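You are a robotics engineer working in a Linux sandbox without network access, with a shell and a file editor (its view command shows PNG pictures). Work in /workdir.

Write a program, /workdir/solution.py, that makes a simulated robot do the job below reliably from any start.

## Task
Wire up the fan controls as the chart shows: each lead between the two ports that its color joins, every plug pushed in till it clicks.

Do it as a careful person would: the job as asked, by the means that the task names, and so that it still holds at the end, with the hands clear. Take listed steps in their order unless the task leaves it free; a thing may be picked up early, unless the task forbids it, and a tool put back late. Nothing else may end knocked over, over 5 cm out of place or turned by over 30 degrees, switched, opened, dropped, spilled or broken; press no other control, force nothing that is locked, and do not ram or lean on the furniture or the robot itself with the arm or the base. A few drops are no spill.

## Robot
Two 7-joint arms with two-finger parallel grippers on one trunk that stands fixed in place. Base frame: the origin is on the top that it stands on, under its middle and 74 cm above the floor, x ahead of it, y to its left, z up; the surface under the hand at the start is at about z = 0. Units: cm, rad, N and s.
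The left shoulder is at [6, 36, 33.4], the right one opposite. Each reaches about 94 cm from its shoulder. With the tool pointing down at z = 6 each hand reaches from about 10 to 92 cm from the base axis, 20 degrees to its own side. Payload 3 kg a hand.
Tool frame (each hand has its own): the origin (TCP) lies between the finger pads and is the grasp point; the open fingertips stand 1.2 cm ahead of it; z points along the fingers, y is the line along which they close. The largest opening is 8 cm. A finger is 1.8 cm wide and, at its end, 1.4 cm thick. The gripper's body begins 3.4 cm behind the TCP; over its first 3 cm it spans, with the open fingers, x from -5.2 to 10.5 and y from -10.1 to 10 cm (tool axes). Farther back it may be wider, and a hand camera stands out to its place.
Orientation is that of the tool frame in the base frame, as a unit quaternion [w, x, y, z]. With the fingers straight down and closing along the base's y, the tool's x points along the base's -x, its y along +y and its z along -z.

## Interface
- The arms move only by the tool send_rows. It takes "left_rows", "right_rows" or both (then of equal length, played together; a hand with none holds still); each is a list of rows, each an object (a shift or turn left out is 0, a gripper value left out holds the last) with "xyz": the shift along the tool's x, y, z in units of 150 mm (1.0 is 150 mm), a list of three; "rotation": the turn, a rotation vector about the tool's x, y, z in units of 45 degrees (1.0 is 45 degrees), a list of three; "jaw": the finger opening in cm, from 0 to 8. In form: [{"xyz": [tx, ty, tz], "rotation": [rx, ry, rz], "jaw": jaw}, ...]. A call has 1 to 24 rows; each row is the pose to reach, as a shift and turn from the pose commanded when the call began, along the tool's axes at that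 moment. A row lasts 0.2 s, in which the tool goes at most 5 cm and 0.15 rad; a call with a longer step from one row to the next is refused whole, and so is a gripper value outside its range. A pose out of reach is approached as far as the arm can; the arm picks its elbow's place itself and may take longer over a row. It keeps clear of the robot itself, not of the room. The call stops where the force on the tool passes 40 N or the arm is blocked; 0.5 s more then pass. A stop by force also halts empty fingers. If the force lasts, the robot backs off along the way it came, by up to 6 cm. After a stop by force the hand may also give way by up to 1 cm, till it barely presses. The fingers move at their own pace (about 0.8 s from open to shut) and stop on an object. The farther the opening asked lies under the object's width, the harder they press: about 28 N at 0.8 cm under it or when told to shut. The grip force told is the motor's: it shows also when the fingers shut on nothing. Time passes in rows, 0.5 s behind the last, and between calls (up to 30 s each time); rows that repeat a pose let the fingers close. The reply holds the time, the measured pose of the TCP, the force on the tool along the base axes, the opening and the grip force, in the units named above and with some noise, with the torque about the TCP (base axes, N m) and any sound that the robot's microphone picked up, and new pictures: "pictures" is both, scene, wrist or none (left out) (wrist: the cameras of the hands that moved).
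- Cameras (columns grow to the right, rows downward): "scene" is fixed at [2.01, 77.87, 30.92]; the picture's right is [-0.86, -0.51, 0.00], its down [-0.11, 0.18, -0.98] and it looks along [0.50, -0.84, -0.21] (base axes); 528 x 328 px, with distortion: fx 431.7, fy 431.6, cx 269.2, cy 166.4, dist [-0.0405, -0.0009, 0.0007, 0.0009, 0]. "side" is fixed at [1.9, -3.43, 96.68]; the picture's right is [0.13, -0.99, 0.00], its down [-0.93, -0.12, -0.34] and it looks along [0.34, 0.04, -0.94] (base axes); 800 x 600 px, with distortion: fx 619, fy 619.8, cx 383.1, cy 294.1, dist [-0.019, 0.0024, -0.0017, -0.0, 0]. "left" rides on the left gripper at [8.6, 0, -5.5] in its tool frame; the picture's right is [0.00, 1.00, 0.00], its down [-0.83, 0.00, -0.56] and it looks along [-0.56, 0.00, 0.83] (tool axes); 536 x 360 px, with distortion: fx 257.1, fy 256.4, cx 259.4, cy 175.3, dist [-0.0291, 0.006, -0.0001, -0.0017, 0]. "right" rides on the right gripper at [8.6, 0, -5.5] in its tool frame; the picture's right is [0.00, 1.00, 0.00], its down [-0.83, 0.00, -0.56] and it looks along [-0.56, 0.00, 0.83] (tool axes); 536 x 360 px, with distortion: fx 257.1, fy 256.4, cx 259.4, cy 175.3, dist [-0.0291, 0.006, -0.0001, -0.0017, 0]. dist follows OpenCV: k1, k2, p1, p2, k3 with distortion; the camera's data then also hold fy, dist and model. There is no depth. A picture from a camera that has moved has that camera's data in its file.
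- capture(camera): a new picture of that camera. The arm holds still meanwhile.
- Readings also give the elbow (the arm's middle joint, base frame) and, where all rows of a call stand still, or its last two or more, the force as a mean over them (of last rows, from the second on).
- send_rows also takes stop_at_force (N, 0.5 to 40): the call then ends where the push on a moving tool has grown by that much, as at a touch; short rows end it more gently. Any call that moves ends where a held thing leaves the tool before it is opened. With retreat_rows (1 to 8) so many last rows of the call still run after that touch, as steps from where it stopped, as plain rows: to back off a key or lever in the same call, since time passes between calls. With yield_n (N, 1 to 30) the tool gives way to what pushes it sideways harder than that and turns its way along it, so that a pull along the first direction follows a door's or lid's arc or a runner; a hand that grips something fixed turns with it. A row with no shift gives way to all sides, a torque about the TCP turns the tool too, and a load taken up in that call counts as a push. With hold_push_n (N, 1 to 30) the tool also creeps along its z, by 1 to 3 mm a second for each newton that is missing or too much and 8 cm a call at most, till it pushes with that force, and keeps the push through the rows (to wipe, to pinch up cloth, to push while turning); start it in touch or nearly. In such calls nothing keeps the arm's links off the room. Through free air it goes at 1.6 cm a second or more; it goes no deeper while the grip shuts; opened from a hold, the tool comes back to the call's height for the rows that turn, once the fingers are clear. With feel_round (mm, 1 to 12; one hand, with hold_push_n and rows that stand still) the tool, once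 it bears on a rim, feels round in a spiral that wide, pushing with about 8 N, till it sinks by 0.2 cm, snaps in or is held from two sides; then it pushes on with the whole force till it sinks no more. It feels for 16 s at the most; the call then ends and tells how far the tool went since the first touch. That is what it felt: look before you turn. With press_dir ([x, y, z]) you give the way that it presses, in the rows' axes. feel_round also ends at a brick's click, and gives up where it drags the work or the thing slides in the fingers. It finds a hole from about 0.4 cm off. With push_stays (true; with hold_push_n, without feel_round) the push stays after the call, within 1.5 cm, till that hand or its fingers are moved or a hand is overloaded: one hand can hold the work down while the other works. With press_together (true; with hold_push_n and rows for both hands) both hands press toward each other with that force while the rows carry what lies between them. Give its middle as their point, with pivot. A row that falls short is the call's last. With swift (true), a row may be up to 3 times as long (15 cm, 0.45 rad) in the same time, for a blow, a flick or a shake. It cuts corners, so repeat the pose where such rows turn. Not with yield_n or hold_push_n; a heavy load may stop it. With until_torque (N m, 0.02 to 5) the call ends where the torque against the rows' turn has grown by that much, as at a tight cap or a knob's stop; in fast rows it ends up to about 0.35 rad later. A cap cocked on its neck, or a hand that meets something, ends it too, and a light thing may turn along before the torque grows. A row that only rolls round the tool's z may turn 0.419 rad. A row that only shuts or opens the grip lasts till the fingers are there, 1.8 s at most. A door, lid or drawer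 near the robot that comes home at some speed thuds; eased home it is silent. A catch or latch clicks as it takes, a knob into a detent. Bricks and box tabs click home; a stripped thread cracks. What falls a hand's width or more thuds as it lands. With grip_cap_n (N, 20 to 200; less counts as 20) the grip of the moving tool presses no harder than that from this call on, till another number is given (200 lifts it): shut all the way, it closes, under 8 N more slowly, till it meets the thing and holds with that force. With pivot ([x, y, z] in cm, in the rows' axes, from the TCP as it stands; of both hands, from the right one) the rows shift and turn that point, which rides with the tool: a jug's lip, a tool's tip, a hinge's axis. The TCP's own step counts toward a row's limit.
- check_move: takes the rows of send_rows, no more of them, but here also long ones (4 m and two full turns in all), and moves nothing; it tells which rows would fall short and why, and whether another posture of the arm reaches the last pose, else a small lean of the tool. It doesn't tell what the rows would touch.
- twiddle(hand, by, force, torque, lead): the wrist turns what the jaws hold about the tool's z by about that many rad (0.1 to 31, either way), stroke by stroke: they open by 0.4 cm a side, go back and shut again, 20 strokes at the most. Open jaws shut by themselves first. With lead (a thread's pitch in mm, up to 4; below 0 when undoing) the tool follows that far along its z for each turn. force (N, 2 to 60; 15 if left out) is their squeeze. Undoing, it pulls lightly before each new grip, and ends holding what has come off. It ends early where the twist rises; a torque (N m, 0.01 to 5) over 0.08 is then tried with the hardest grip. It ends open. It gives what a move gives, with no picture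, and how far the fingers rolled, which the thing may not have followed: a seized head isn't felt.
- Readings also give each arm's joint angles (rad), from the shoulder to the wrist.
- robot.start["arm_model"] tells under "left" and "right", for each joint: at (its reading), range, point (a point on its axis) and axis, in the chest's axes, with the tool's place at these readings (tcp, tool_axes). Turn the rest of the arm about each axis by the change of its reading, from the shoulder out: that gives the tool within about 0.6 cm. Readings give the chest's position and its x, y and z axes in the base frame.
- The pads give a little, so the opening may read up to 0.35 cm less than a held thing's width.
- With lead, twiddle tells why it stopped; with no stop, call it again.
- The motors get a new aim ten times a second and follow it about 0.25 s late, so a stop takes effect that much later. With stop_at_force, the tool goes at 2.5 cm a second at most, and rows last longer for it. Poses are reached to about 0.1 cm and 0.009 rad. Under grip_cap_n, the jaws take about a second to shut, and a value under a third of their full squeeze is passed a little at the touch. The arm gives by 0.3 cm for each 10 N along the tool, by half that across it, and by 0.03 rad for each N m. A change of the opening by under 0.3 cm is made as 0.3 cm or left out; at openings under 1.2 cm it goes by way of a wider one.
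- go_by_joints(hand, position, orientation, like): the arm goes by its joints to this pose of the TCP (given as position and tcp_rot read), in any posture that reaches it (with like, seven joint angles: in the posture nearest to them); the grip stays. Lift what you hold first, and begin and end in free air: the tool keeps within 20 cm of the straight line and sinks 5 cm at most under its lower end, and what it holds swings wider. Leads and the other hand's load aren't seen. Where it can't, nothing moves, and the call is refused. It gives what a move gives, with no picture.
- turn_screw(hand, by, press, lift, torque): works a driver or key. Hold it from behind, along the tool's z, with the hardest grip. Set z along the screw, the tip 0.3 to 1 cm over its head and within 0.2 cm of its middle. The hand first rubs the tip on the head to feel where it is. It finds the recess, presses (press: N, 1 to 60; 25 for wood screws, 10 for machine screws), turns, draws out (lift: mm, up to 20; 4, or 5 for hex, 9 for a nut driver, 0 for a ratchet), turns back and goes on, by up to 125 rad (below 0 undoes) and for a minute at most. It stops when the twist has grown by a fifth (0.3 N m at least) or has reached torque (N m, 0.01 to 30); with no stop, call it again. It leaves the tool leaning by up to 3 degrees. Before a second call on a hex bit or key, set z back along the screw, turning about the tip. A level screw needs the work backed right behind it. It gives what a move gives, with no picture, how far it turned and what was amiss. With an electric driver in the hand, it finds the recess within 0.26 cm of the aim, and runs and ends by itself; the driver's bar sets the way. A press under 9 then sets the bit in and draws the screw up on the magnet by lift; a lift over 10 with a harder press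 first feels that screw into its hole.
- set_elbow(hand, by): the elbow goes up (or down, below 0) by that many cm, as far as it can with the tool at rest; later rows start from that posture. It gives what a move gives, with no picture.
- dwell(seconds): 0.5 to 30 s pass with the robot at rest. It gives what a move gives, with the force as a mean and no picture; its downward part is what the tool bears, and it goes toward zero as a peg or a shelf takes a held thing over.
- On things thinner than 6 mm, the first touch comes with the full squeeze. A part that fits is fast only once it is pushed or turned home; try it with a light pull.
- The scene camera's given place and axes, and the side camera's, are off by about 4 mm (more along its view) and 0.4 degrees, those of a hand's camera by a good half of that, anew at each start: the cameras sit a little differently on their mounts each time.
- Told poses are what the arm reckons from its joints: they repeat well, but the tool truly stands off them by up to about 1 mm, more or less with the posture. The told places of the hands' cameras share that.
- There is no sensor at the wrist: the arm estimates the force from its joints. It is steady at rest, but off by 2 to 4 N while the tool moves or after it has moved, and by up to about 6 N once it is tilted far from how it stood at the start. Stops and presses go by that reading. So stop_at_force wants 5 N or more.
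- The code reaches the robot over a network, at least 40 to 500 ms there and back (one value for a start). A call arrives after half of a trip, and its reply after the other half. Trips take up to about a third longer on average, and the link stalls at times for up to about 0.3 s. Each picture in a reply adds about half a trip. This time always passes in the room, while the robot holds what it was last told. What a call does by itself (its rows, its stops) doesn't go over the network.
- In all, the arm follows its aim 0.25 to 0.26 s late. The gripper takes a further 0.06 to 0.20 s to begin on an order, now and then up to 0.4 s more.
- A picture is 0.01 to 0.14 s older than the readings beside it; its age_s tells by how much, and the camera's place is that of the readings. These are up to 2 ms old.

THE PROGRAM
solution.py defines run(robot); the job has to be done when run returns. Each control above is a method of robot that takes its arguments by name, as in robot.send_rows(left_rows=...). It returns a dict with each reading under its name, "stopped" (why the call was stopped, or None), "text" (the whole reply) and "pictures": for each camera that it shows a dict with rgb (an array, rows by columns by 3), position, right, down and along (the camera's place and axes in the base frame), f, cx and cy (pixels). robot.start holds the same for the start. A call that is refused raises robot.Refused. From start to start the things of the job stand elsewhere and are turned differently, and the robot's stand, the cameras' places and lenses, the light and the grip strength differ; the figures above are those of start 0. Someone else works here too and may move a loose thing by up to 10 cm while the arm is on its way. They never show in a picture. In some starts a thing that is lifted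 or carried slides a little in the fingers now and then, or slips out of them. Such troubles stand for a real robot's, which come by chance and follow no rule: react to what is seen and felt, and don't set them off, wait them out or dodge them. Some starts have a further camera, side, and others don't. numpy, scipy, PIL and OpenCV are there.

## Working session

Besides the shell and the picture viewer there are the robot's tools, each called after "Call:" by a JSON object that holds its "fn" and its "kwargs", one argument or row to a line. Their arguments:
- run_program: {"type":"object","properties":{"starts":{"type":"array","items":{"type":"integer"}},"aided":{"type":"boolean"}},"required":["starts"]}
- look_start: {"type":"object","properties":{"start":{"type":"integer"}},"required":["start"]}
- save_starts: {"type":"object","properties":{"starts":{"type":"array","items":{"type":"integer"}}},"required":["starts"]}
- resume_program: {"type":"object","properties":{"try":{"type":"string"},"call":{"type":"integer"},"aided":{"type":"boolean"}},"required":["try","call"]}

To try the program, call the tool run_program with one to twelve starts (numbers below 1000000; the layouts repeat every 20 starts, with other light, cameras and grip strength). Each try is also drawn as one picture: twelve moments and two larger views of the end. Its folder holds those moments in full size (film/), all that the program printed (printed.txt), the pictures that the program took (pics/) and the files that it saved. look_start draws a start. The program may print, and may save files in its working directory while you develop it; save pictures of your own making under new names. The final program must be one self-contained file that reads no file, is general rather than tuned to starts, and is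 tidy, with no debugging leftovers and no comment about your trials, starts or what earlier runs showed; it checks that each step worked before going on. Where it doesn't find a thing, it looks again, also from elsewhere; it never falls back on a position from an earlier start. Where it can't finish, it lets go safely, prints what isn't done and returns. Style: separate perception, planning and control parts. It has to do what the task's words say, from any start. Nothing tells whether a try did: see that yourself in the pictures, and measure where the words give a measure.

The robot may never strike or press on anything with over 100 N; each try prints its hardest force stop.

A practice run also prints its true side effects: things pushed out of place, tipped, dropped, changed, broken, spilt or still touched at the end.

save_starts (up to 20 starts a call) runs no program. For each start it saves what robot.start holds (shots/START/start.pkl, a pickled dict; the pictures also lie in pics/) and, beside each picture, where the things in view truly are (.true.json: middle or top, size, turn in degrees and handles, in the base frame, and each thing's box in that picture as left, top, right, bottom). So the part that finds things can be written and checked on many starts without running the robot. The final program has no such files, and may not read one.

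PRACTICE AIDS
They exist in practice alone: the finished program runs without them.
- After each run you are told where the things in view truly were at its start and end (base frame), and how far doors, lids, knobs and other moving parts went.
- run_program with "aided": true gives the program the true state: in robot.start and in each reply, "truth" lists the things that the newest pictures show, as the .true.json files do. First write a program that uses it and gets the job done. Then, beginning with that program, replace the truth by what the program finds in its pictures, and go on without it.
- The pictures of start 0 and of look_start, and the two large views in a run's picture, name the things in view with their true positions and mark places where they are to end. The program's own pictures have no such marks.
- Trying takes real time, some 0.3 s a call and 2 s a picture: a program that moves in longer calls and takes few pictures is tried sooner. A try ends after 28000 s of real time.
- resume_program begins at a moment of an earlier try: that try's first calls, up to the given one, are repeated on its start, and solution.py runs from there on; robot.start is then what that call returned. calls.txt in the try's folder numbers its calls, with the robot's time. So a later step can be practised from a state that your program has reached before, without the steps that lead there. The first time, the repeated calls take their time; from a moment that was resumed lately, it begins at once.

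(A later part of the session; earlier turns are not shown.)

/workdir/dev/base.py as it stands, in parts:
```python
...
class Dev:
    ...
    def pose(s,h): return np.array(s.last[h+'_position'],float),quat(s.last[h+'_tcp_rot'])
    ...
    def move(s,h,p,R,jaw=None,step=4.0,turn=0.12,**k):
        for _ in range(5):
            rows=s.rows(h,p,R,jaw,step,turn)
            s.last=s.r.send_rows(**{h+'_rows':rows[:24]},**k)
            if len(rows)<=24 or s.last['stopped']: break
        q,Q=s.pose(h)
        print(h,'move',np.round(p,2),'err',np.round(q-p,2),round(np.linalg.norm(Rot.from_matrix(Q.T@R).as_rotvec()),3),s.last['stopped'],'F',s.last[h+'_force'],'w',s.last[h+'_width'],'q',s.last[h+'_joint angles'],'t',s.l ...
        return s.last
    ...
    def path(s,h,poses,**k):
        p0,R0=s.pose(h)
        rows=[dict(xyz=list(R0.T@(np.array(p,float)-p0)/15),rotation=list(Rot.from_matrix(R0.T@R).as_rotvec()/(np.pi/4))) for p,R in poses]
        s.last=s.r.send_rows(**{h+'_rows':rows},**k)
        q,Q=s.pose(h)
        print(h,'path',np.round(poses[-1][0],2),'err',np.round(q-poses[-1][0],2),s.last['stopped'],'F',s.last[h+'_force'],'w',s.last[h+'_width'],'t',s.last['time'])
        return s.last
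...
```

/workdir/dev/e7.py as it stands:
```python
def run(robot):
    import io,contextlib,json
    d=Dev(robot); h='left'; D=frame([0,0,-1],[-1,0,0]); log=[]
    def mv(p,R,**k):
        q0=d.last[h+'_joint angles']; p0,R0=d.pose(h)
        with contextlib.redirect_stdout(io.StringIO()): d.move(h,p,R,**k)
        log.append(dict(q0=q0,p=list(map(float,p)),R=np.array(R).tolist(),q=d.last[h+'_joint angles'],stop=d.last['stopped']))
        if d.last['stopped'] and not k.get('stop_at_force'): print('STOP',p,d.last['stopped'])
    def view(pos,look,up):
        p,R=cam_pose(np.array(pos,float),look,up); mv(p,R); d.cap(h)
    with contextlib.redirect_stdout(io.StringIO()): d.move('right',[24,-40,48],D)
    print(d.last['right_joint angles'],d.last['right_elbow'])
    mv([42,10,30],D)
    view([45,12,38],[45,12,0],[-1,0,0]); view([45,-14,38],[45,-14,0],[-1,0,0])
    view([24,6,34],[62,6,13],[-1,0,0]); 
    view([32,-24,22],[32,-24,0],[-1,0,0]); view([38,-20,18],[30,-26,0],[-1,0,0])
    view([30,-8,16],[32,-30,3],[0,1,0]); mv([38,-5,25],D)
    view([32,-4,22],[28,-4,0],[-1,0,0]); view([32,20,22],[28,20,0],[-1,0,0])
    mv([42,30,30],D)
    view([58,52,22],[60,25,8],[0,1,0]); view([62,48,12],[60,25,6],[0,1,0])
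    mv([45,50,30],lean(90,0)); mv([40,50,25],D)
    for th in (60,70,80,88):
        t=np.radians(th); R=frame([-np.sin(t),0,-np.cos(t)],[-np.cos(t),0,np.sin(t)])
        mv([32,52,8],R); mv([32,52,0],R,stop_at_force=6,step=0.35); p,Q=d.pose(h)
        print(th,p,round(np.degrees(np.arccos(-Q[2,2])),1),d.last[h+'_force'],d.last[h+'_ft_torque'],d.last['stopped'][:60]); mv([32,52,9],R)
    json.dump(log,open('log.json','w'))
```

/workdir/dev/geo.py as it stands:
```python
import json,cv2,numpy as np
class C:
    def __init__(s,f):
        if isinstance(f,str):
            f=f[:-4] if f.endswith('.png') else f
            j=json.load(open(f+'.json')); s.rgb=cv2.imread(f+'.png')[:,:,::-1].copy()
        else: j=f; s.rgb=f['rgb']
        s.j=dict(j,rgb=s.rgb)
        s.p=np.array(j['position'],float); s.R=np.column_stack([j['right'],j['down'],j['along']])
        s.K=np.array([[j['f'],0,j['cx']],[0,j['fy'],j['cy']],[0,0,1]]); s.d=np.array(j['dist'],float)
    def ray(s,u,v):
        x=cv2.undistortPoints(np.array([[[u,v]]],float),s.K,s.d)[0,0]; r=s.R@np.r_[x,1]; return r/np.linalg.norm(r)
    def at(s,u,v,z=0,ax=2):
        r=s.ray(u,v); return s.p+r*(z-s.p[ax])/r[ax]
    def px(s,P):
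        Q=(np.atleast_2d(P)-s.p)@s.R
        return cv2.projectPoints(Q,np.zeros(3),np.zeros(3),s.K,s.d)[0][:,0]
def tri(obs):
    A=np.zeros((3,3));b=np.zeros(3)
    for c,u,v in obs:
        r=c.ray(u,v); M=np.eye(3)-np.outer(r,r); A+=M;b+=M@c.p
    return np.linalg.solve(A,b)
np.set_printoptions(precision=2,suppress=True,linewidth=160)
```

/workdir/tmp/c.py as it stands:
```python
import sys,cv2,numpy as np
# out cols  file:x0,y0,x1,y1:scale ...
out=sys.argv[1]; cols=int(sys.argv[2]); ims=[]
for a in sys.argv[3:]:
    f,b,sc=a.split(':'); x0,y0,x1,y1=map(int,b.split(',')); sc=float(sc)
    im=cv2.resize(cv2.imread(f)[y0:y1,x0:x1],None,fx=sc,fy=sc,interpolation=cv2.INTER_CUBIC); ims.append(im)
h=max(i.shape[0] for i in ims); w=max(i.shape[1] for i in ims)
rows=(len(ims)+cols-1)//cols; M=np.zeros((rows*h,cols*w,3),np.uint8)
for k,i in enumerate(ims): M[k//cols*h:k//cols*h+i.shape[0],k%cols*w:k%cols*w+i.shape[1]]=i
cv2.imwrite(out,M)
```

View /workdir/tmp/a.png

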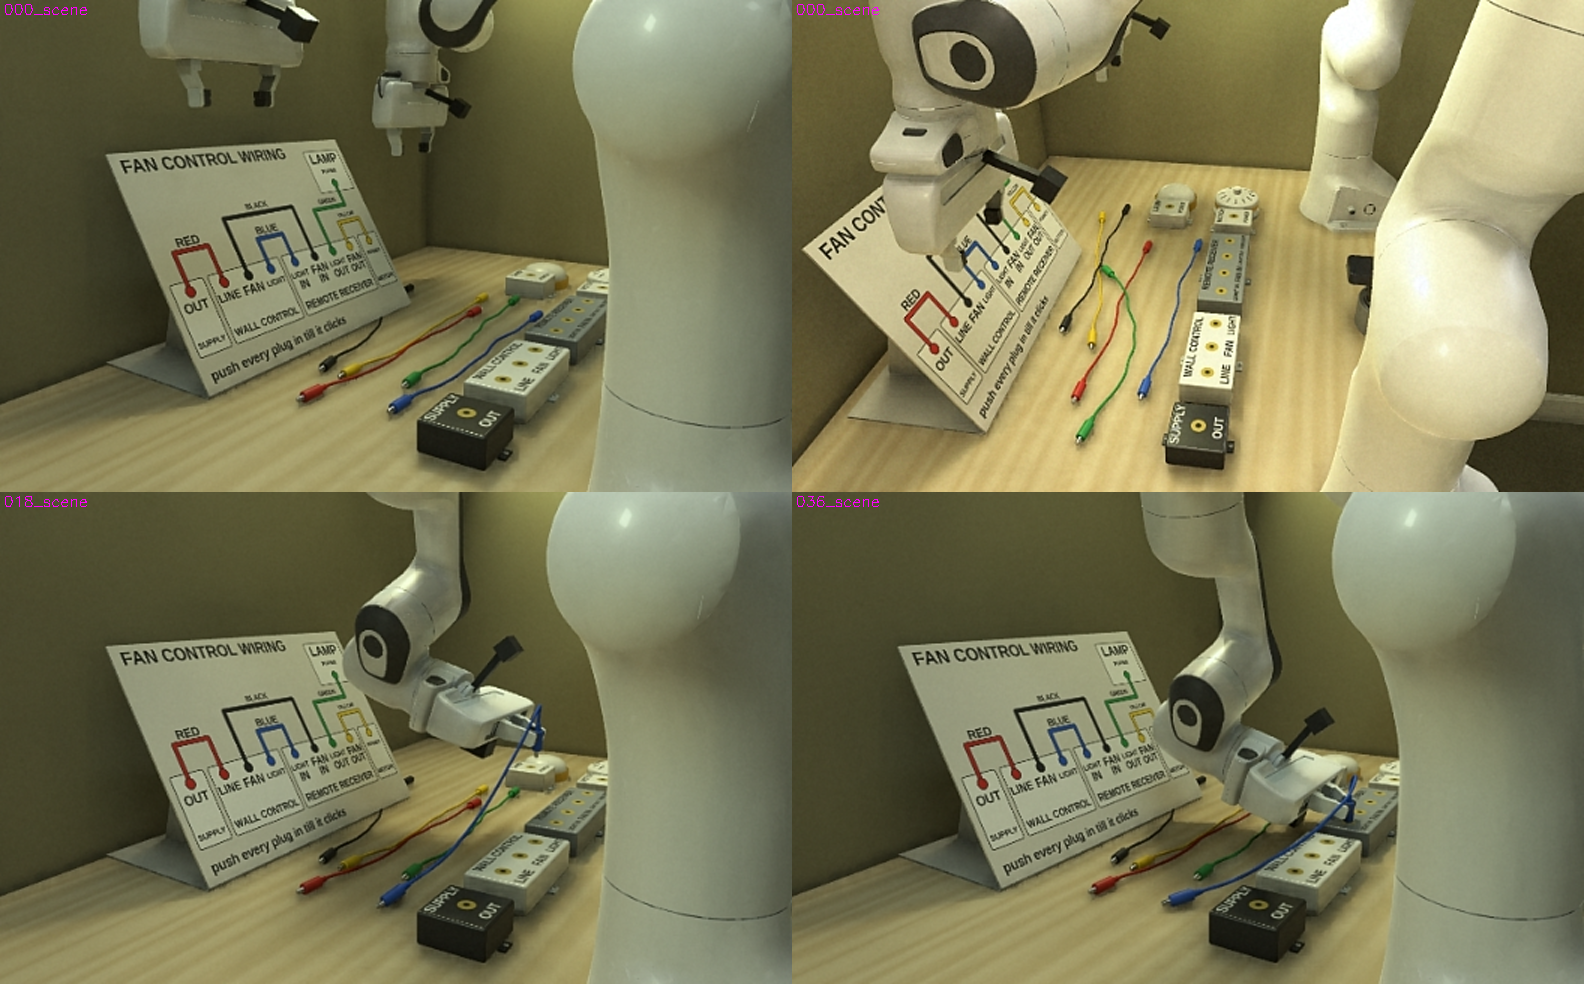

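```bash
mkdir -p /workdir/src && cd /workdir && cat > dev/kin2.py <<'E'
import numpy as np
from scipy.spatial.transform import Rotation
rad=np.radians
def turn(axis, angle):
    x, y, z = axis
    k = np.array([[0, -z, y], [z, 0, -x], [-y, x, 0]])
    return np.eye(3) + np.sin(angle) * k + (1 - np.cos(angle)) * k @ k
DOWN=np.diag([-1.,1,-1])
def attitude(yaw,lean): return turn((0,0,1),yaw)@turn((0,1,0),lean)@DOWN
def rotvec(R):
    v=np.array([R[2,1]-R[1,2],R[0,2]-R[2,0],R[1,0]-R[0,1]])/2; s=np.linalg.norm(v)
    return v*np.arctan2(s,(np.trace(R)-1)/2)/s if s>1e-9 else v
class Chain:
    def __init__(s,start,h):
        m=start['arm_model'][h]; c=np.array(start['chest position']); A=np.array(start['chest axes']).T
        s.at=np.array(m['at']); s.lim=np.array(m['range']); s.pt=np.array(m['point'])@A.T+c; ax=np.array(m['axis'])@A.T
        s.ax=ax/np.linalg.norm(ax,axis=1)[:,None]
        s.K=np.array([np.cross(np.eye(3),a) for a in s.ax]); s.KK=s.K@s.K
        s.tcp=A@np.array(m['tcp'])+c; s.R=A@np.array(m['tool_axes']).T
    def fk(s,q):
        d=(q-s.at)[:,None,None]; Rs=np.eye(3)+np.sin(d)*s.K+(1-np.cos(d))*s.KK
        R=np.eye(3); t=np.zeros(3); P=np.empty((7,3));Ax=np.empty((7,3))
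        for i in range(7):
            P[i]=R@s.pt[i]+t; Ax[i]=R@s.ax[i]; R=R@Rs[i]; t=P[i]-R@s.pt[i]
        return R@s.tcp+t,R@s.R,P,Ax
    def step(s,q,p,R):
        for k in range(6):
            pc,Rc,P,ax=s.fk(q); e=np.r_[(p-pc)/100,rotvec(R@Rc.T)]
            if np.abs(e).max()<2e-3: return q
            J=np.vstack([np.cross(ax,pc-P).T/100,ax.T])
            q=q+J.T@np.linalg.solve(J@J.T+1e-4*np.eye(6),e)
        return None
    def spheres(s,q):
        p,R,P,ax=s.fk(q); W=P[5]; f=-ax[4]; b=-ax[5]; z=R[:,2]
        return np.array([np.r_[c,r] for c,r in [(W-22*f,6),(W-18*f+5*b,5.2),(W-11*f+8.5*b,3.2),(W-5*f+9.5*b,3.2),(W+5.5*b,5),(W+8.5*b,5),(W,5),(p-21*z,5),(p-24.5*z,5),(p-14*z,4.6),(P[3]+4*ax[3],6.5),(P[3]-4*ax[3],6.5),((P[3]+W)/2,6.5)]])
    def track(s,q,a,b):
        a=np.array(a,float);b=np.array(b,float); n=int(max(np.linalg.norm(b[:3]-a[:3])/4,np.abs(b[3:]-a[3:]).sum()/.15))+1; out=[]
        for i in range(1,n+1):
            x=a+(b-a)*i/n; q=s.step(q,x[:3],attitude(x[3],x[4]))
            if q is None: return None
            out.append(q)
        return np.array(out)
E
cat > tmp/t.py <<'E'
import sys,os,json,pickle,time; sys.path.insert(0,'dev')
from kin2 import *
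np.set_printoptions(precision=2,suppress=True,linewidth=160)
st=pickle.load(open('shots/0/start.pkl','rb')); A=Chain(st,'right')
q=np.array(st['right_joint angles']); p=st['right_position']
home=[40,-5,28,0,0]
q0=A.track(q,[*p,0,0],home)[-1]; print(q0)
def chart(S,foot=52.5,y0=-6,y1=13.5):
    d=np.maximum.reduce([(foot-S[:,0])*.866+S[:,2]*.5,S[:,2]-26.5,y0-21-S[:,1],S[:,1]-y1-21]); return (d-S[:,3]).min()
def rep(Q):
    if Q is None: return '   ----      '
    m=np.minimum(Q-A.lim[:,0],A.lim[:,1]-Q).min(0); S=A.spheres(Q[-1])
    return 'j%d %.2f c%3.0f w%3.0f'%(m.argmin()+1,m.min(),chart(S),(S[:,1]-S[:,3]).min())
t=time.time()
for yaw in (90,120,-90,-120,-60):
  print('pick yaw',yaw)
  for x in (32,44):
    print(x,' | '.join(rep(A.track(q0,home,[x,y,1.4,rad(yaw),rad(-18)])) for y in (-35,-20,-5,10,25,38)))
for yaw in (-40,-20,0,20,40,60):
    print('insert',yaw,' | '.join(rep(A.track(q0,home,[x,y,5.4,rad(yaw),rad(72)])) for x,y in ((39,-26.5),(26,-24.5),(26,-15),(26,0),(26,12),(26,26))))
print(time.time()-t)
E
python tmp/t.py
```

```text
[ 0.42 -0.21  0.31  2.44  0.08  0.91  0.68]
pick yaw 90
32 j4 -0.05 c 21 w-60 | j4 0.11 c 13 w-34 | j4 0.26 c 19 w-37 | j4 0.49 c 10 w-29 | j4 0.60 c 10 w-24 | j2 0.55 c 11 w-18
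44 j4 0.19 c  2 w-48 | j4 0.29 c  7 w-44 | j4 0.44 c  7 w-41 | j4 0.59 c  2 w-34 | j4 0.62 c  1 w-26 | j2 0.34 c  2 w-18
pick yaw 120
32    ----       | j4 0.14 c 13 w-35 | j4 0.30 c 19 w-37 | j4 0.49 c 12 w-32 | j4 0.60 c 10 w-26 | j2 0.47 c 11 w-18
44 j4 0.21 c  4 w-47 | j4 0.32 c  3 w-41 | j4 0.45 c  5 w-41 | j4 0.59 c  1 w-35 | j4 0.61 c  0 w-27 |    ----      
pick yaw -90
32 j7 -0.98 c 11 w-53 | j7 -0.99 c 11 w-41 | j7 -0.94 c 11 w-33 | j7 -0.93 c 12 w-25 | j7 -0.89 c 13 w-17 |    ----      
44 j7 -0.57 c  3 w-47 | j7 -0.63 c  2 w-40 | j7 -0.68 c  1 w-32 | j7 -0.71 c  1 w-25 | j7 -0.68 c  3 w-17 |    ----      
pick yaw -120
32 j7 -1.11 c 12 w-51 | j7 -1.15 c 11 w-41 | j7 -1.20 c 10 w-33 | j7 -1.26 c 10 w-25 | j7 -1.28 c 11 w-18 |    ----      
44 j7 -0.73 c  2 w-47 | j7 -0.87 c  1 w-40 | j7 -0.98 c -0 w-33 | j7 -1.06 c -1 w-25 | j7 -1.10 c  0 w-18 |    ----      
pick yaw -60
32    ----       | j7 -0.84 c 12 w-42 | j7 -0.70 c 12 w-32 | j7 -0.61 c 14 w-25 | j7 -0.52 c 15 w-17 |    ----      
44 j7 -0.47 c  5 w-48 | j7 -0.44 c  2 w-40 | j7 -0.39 c  2 w-32 | j7 -0.36 c  3 w-25 | j7 -0.29 c  4 w-18 |    ----      
insert -40 j4 0.60 c  3 w-50 | j4 0.39 c  3 w-47 | j4 0.45 c  4 w-42 | j4 0.62 c  5 w-36 | j4 0.63 c  7 w-32 | j4 0.66 c  9 w-27
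insert -20 j4 0.60 c  0 w-47 | j4 0.47 c -0 w-44 | j4 0.55 c  0 w-40 | j4 0.62 c  1 w-35 | j4 0.64 c  2 w-30 | j2 0.63 c  3 w-24
insert 0 j4 0.60 c -8 w-42 | j4 0.52 c -2 w-40 | j4 0.59 c -2 w-37 | j4 0.63 c -2 w-32 | j4 0.65 c -1 w-28 | j2 0.42 c -1 w-21
insert 20 j4 0.60 c-16 w-39 | j4 0.54 c -1 w-38 | j4 0.60 c -1 w-34 | j4 0.62 c -1 w-29 | j4 0.65 c -2 w-24 |    ----      
insert 40 j4 0.60 c-12 w-36 | j4 0.56 c  2 w-35 | j4 0.60 c  2 w-31 | j4 0.62 c  1 w-25 | j2 0.53 c  0 w-20 |    ----      
insert 60 j4 0.60 c -6 w-34 | j4 0.57 c  6 w-32 | j4 0.60 c  6 w-29 | j4 0.62 c  6 w-22 | j2 0.44 c  6 w-17 |    ----      
0.4256901741027832
```

```bash
cd /workdir; grep -n "move" runs/008_start0/printed.txt | cut -c1-220 | sed -n 7,12p; sed -n 15,40p runs/008_start0/calls.txt | cut -c1-100 | grep -n -i capt; cat > tmp/t.py <<'E'
import sys,os,json,pickle,time,re; sys.path.insert(0,'dev')
from kin2 import *
from geo import *
st=pickle.load(open('shots/0/start.pkl','rb'))
print(st['arm_model']['right']['axis'],st['arm_model']['left']['axis'])
def sph(A,q,side):
    p,R,P,ax=A.fk(np.array(q)); W=P[5]; f=-side*-ax[4]; f=(W-P[3]); f=ax[4]*np.sign(ax[4]@f); b=side*ax[5]; z=R[:,2]
    return np.array([np.r_[c,r] for c,r in [(W-22*f,6),(W-18*f+5*b,5.2),(W-11*f+8.5*b,3.2),(W-5*f+9.5*b,3.2),(W+5.5*b,5),(W+8.5*b,5),(W,5),(p-21*z,5),(p-24.5*z,5),(p-14*z,4.6),(P[3]+4*ax[3],6.5),(P[3]-4*ax[3],6.5),((P[3]+W)/2,6.5)]])
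def draw(f,items,k):
    c=C(f); im=cv2.resize(c.rgb[:,:,::-1],None,fx=k,fy=k,interpolation=cv2.INTER_CUBIC)
    for S in items:
        for s in S:
            d=(s[:3]-c.p)@c.R[:,2]
            if d>10: cv2.circle(im,tuple(((c.px(s[:3])[0]+.5)*k).astype(int)),int(c.K[0,0]*s[3]/d*k),(255,0,255),1)
    return im
L=Chain(st,'left'); Rr=Chain(st,'right')
qs=[eval(re.search(r' q (\[.*?\])',l).group(1)) for l in open('runs/008_start0/printed.txt') if l.startswith('left move')]
a=draw('runs/008_start0/pics/018_scene',[sph(L,qs[6],-1)],3)[100:750,400:1200]
b=draw('shots/0/pics/000_side',[sph(L,st['left_joint angles'],-1),sph(Rr,st['right_joint angles'],1)],1)
cv2.imwrite('tmp/a.png',np.hstack([a[:600],b]))
E
python tmp/t.py
```

```text
9:left move [35.03 -8.55 13.51] err [-0.02  0.09 -0.08] 0.009 None F [0.8, -1.5, -1.3] w 1.2 q [0.225, 0.311, 0.717, 2.459, 0.04, 0.201, -0.763] t 16.4
14:left move [29.75 -0.32 14.33] err [ 0.05 -0.06  0.1 ] 0.004 None F [-0.3, -2.2, 2.1] w 1.2 q [0.272, 0.621, 0.438, 1.983, 0.49, 1.628, 0.52] t 21.1
16:left move [26.75  1.68  9.33] err [ 0.02  0.06 -0.01] 0.005 None F [0.4, -1.4, 0.8] w 1.2 q [0.283, 0.661, 0.421, 2.091, 0.476, 1.496, 0.447] t 22.8
18:left move [26.75 -0.32  6.83] err [-0.03  0.   -0.08] 0.007 None F [1.9, -0.8, 1.6] w 1.2 q [0.318, 0.757, 0.419, 2.018, 0.473, 1.466, 0.457] t 24.0
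30:left move [31.76 -0.33  8.35] err [-0.03  0.03 -0.04] 0.002 None F [0.3, -1.1, 0.9] w 2.39 q [0.298, 0.785, 0.393, 1.88, 0.433, 1.581, 0.487] t 39.6
32:left move [42 10 28] err [0.   0.   0.02] 0.006 None F [0.4, 0.4, -1.9] w 2.39 q [0.26, -0.26, 0.361, 2.482, 0.115, 0.906, 0.543] t 43.0
1:15 21.6 s capture
3:17 23.0 s capture
5:19 24.2 s capture
6:20 24.5 s capture
16:30 36.5 s capture
17:31 36.8 s capture
20:34 39.8 s capture
22:36 43.2 s capture
23:37 43.5 s capture
[[0.0, 0.0, 1.0], [-0.191, 0.9816, 0.0], [0.1149, 0.0224, 0.9931], [-0.2629, 0.9648, 0.0087], [0.7414, 0.2078, -0.6381], [-0.27, 0.9629, -0.0002], [-0.0008, -0.0005, -1.0]] [[0.0, 0.0, -1.0], [0.1029, 0.9947, 0.0], [0.1595, -0.0165, -0.9871], [0.1966, 0.9804, 0.0154], [-0.8457, 0.1616, 0.5085], [0.189, 0.982, 0.0022], [0.0009, -0.0024, 1.0]]
```

View /workdir/tmp/a.png

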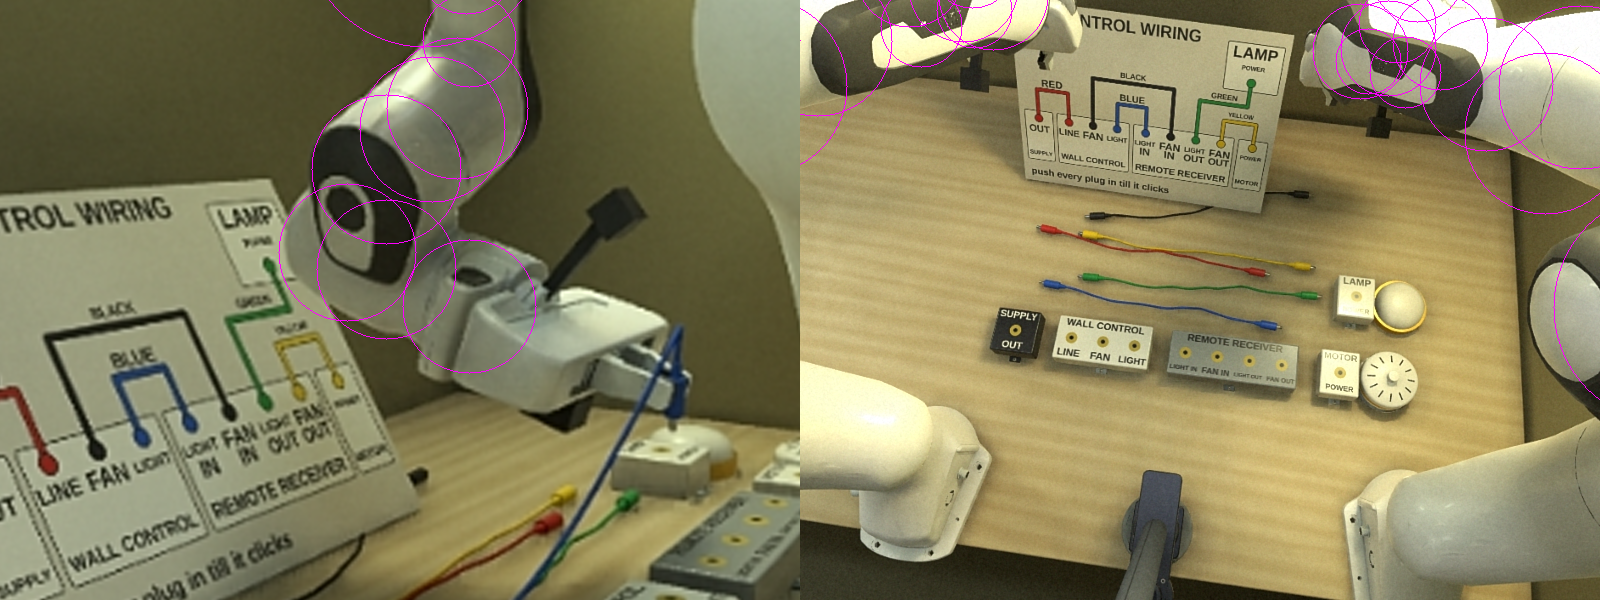

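```bash
cd /workdir; P=runs/008_start0/pics; python tmp/c.py tmp/a.png 4 $P/005_left.png:160,130,360,360:2 $P/007_left.png:160,130,360,360:2 $P/012_left.png:160,130,360,360:2 $P/014_left.png:160,130,360,360:2 $P/017_left.png:160,130,360,360:2 $P/020_left.png:160,130,360,360:2 $P/022_left.png:160,130,360,360:2 $P/039_left.png:160,130,360,360:2
```

```text
(no output)
```

View /workdir/tmp/a.png

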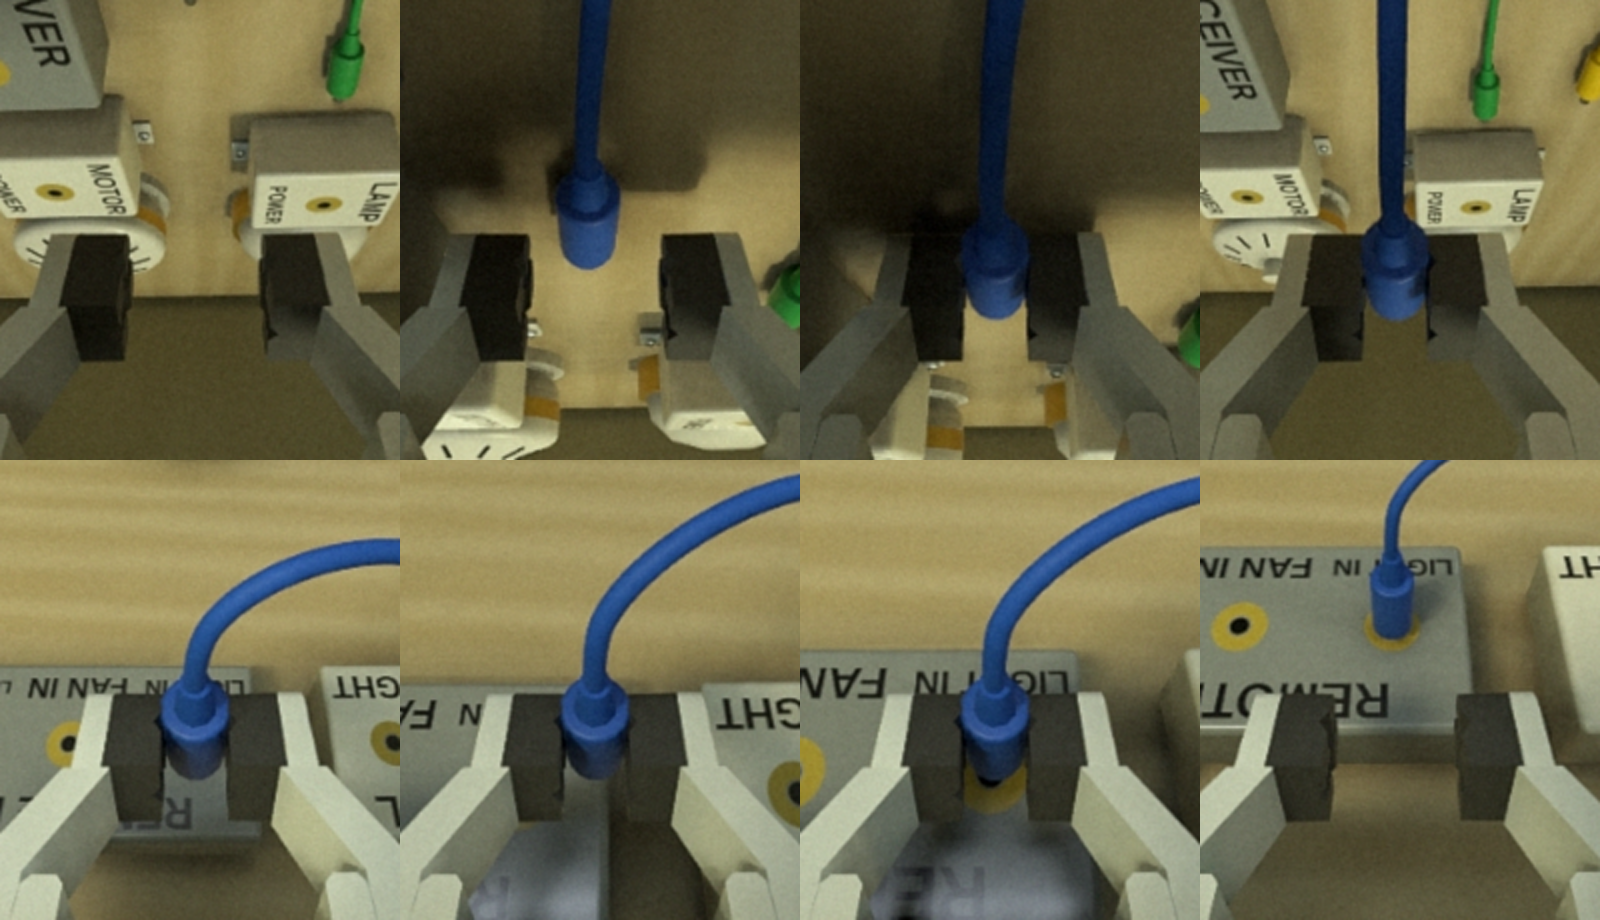

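```bash
cd /workdir; cat > dev/e8.py <<'E'
def att(yaw,lean):
    return Rot.from_euler('yz',[lean,yaw],degrees=True).as_matrix()@np.diag([-1.,1,-1])
def run(robot):
    import io,contextlib,json,time
    d=Dev(robot); D=att(0,0); log=[]
    def mv(h,p,R,**k):
        with contextlib.redirect_stdout(io.StringIO()): d.move(h,p,R,**k)
        if d.last['stopped']: print('STOP',p,d.last['stopped'][:50])
    def view(h,pos,yaw,lean,tag):
        R=att(yaw,lean); mv(h,np.array(pos,float)-R@[8.6,0,-5.5],R); r=robot.capture(camera=h)
        T=r['truth']; T=T if isinstance(T,list) else T['things']
        pic=dict(r['pictures'][h]); log.append(dict(tag=tag,hand=h,pic=pic,truth=T,tool=d.pose(h),width=d.last[h+'_width'],q=d.last[h+'_joint angles'])); return T
    h='left' if int(abs(robot.start['left_position'][0])*100)%2 else 'right'; o='right' if h=='left' else 'left'; sg=1 if h=='left' else -1
    print(h,robot.start['left_position'],robot.start['left_tcp_rot'],robot.start['right_position'],robot.start['right_tcp_rot'])
    mv(o,[24,-sg*36,48],D)
    P={}
    for y in (22,0,-22):
        for t in view(h,[48,y*sg,34],0,-30,'survey'):
            if 'plug' in t['name']: P[tuple(t['centre'])]=t
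            if 'chart' in t['name']: ch=t
    view(h,[46,ch['centre'][1],42],0,-64,'chart')
    for col in ('black','yellow'):
        ts=[t for t in P.values() if col in t['name']]; t=min(ts,key=lambda t:sg*t['centre'][1]); c=np.array(t['centre'])
        mv(h,[40,c[1],26],att(-sg*90,-18))
        for dy,lean in ((-1,-34),(7,-34)):
            view(h,[min(c[0],50),c[1]+sg*dy,19],-sg*90,lean,'close '+col)
        mv(h,[40,c[1],26],att(-sg*90,-18))
    pickle.dump(log,open('log.pkl','wb'))
E
cat dev/base.py dev/e8.py > solution.py
```

```text
(no output)
```

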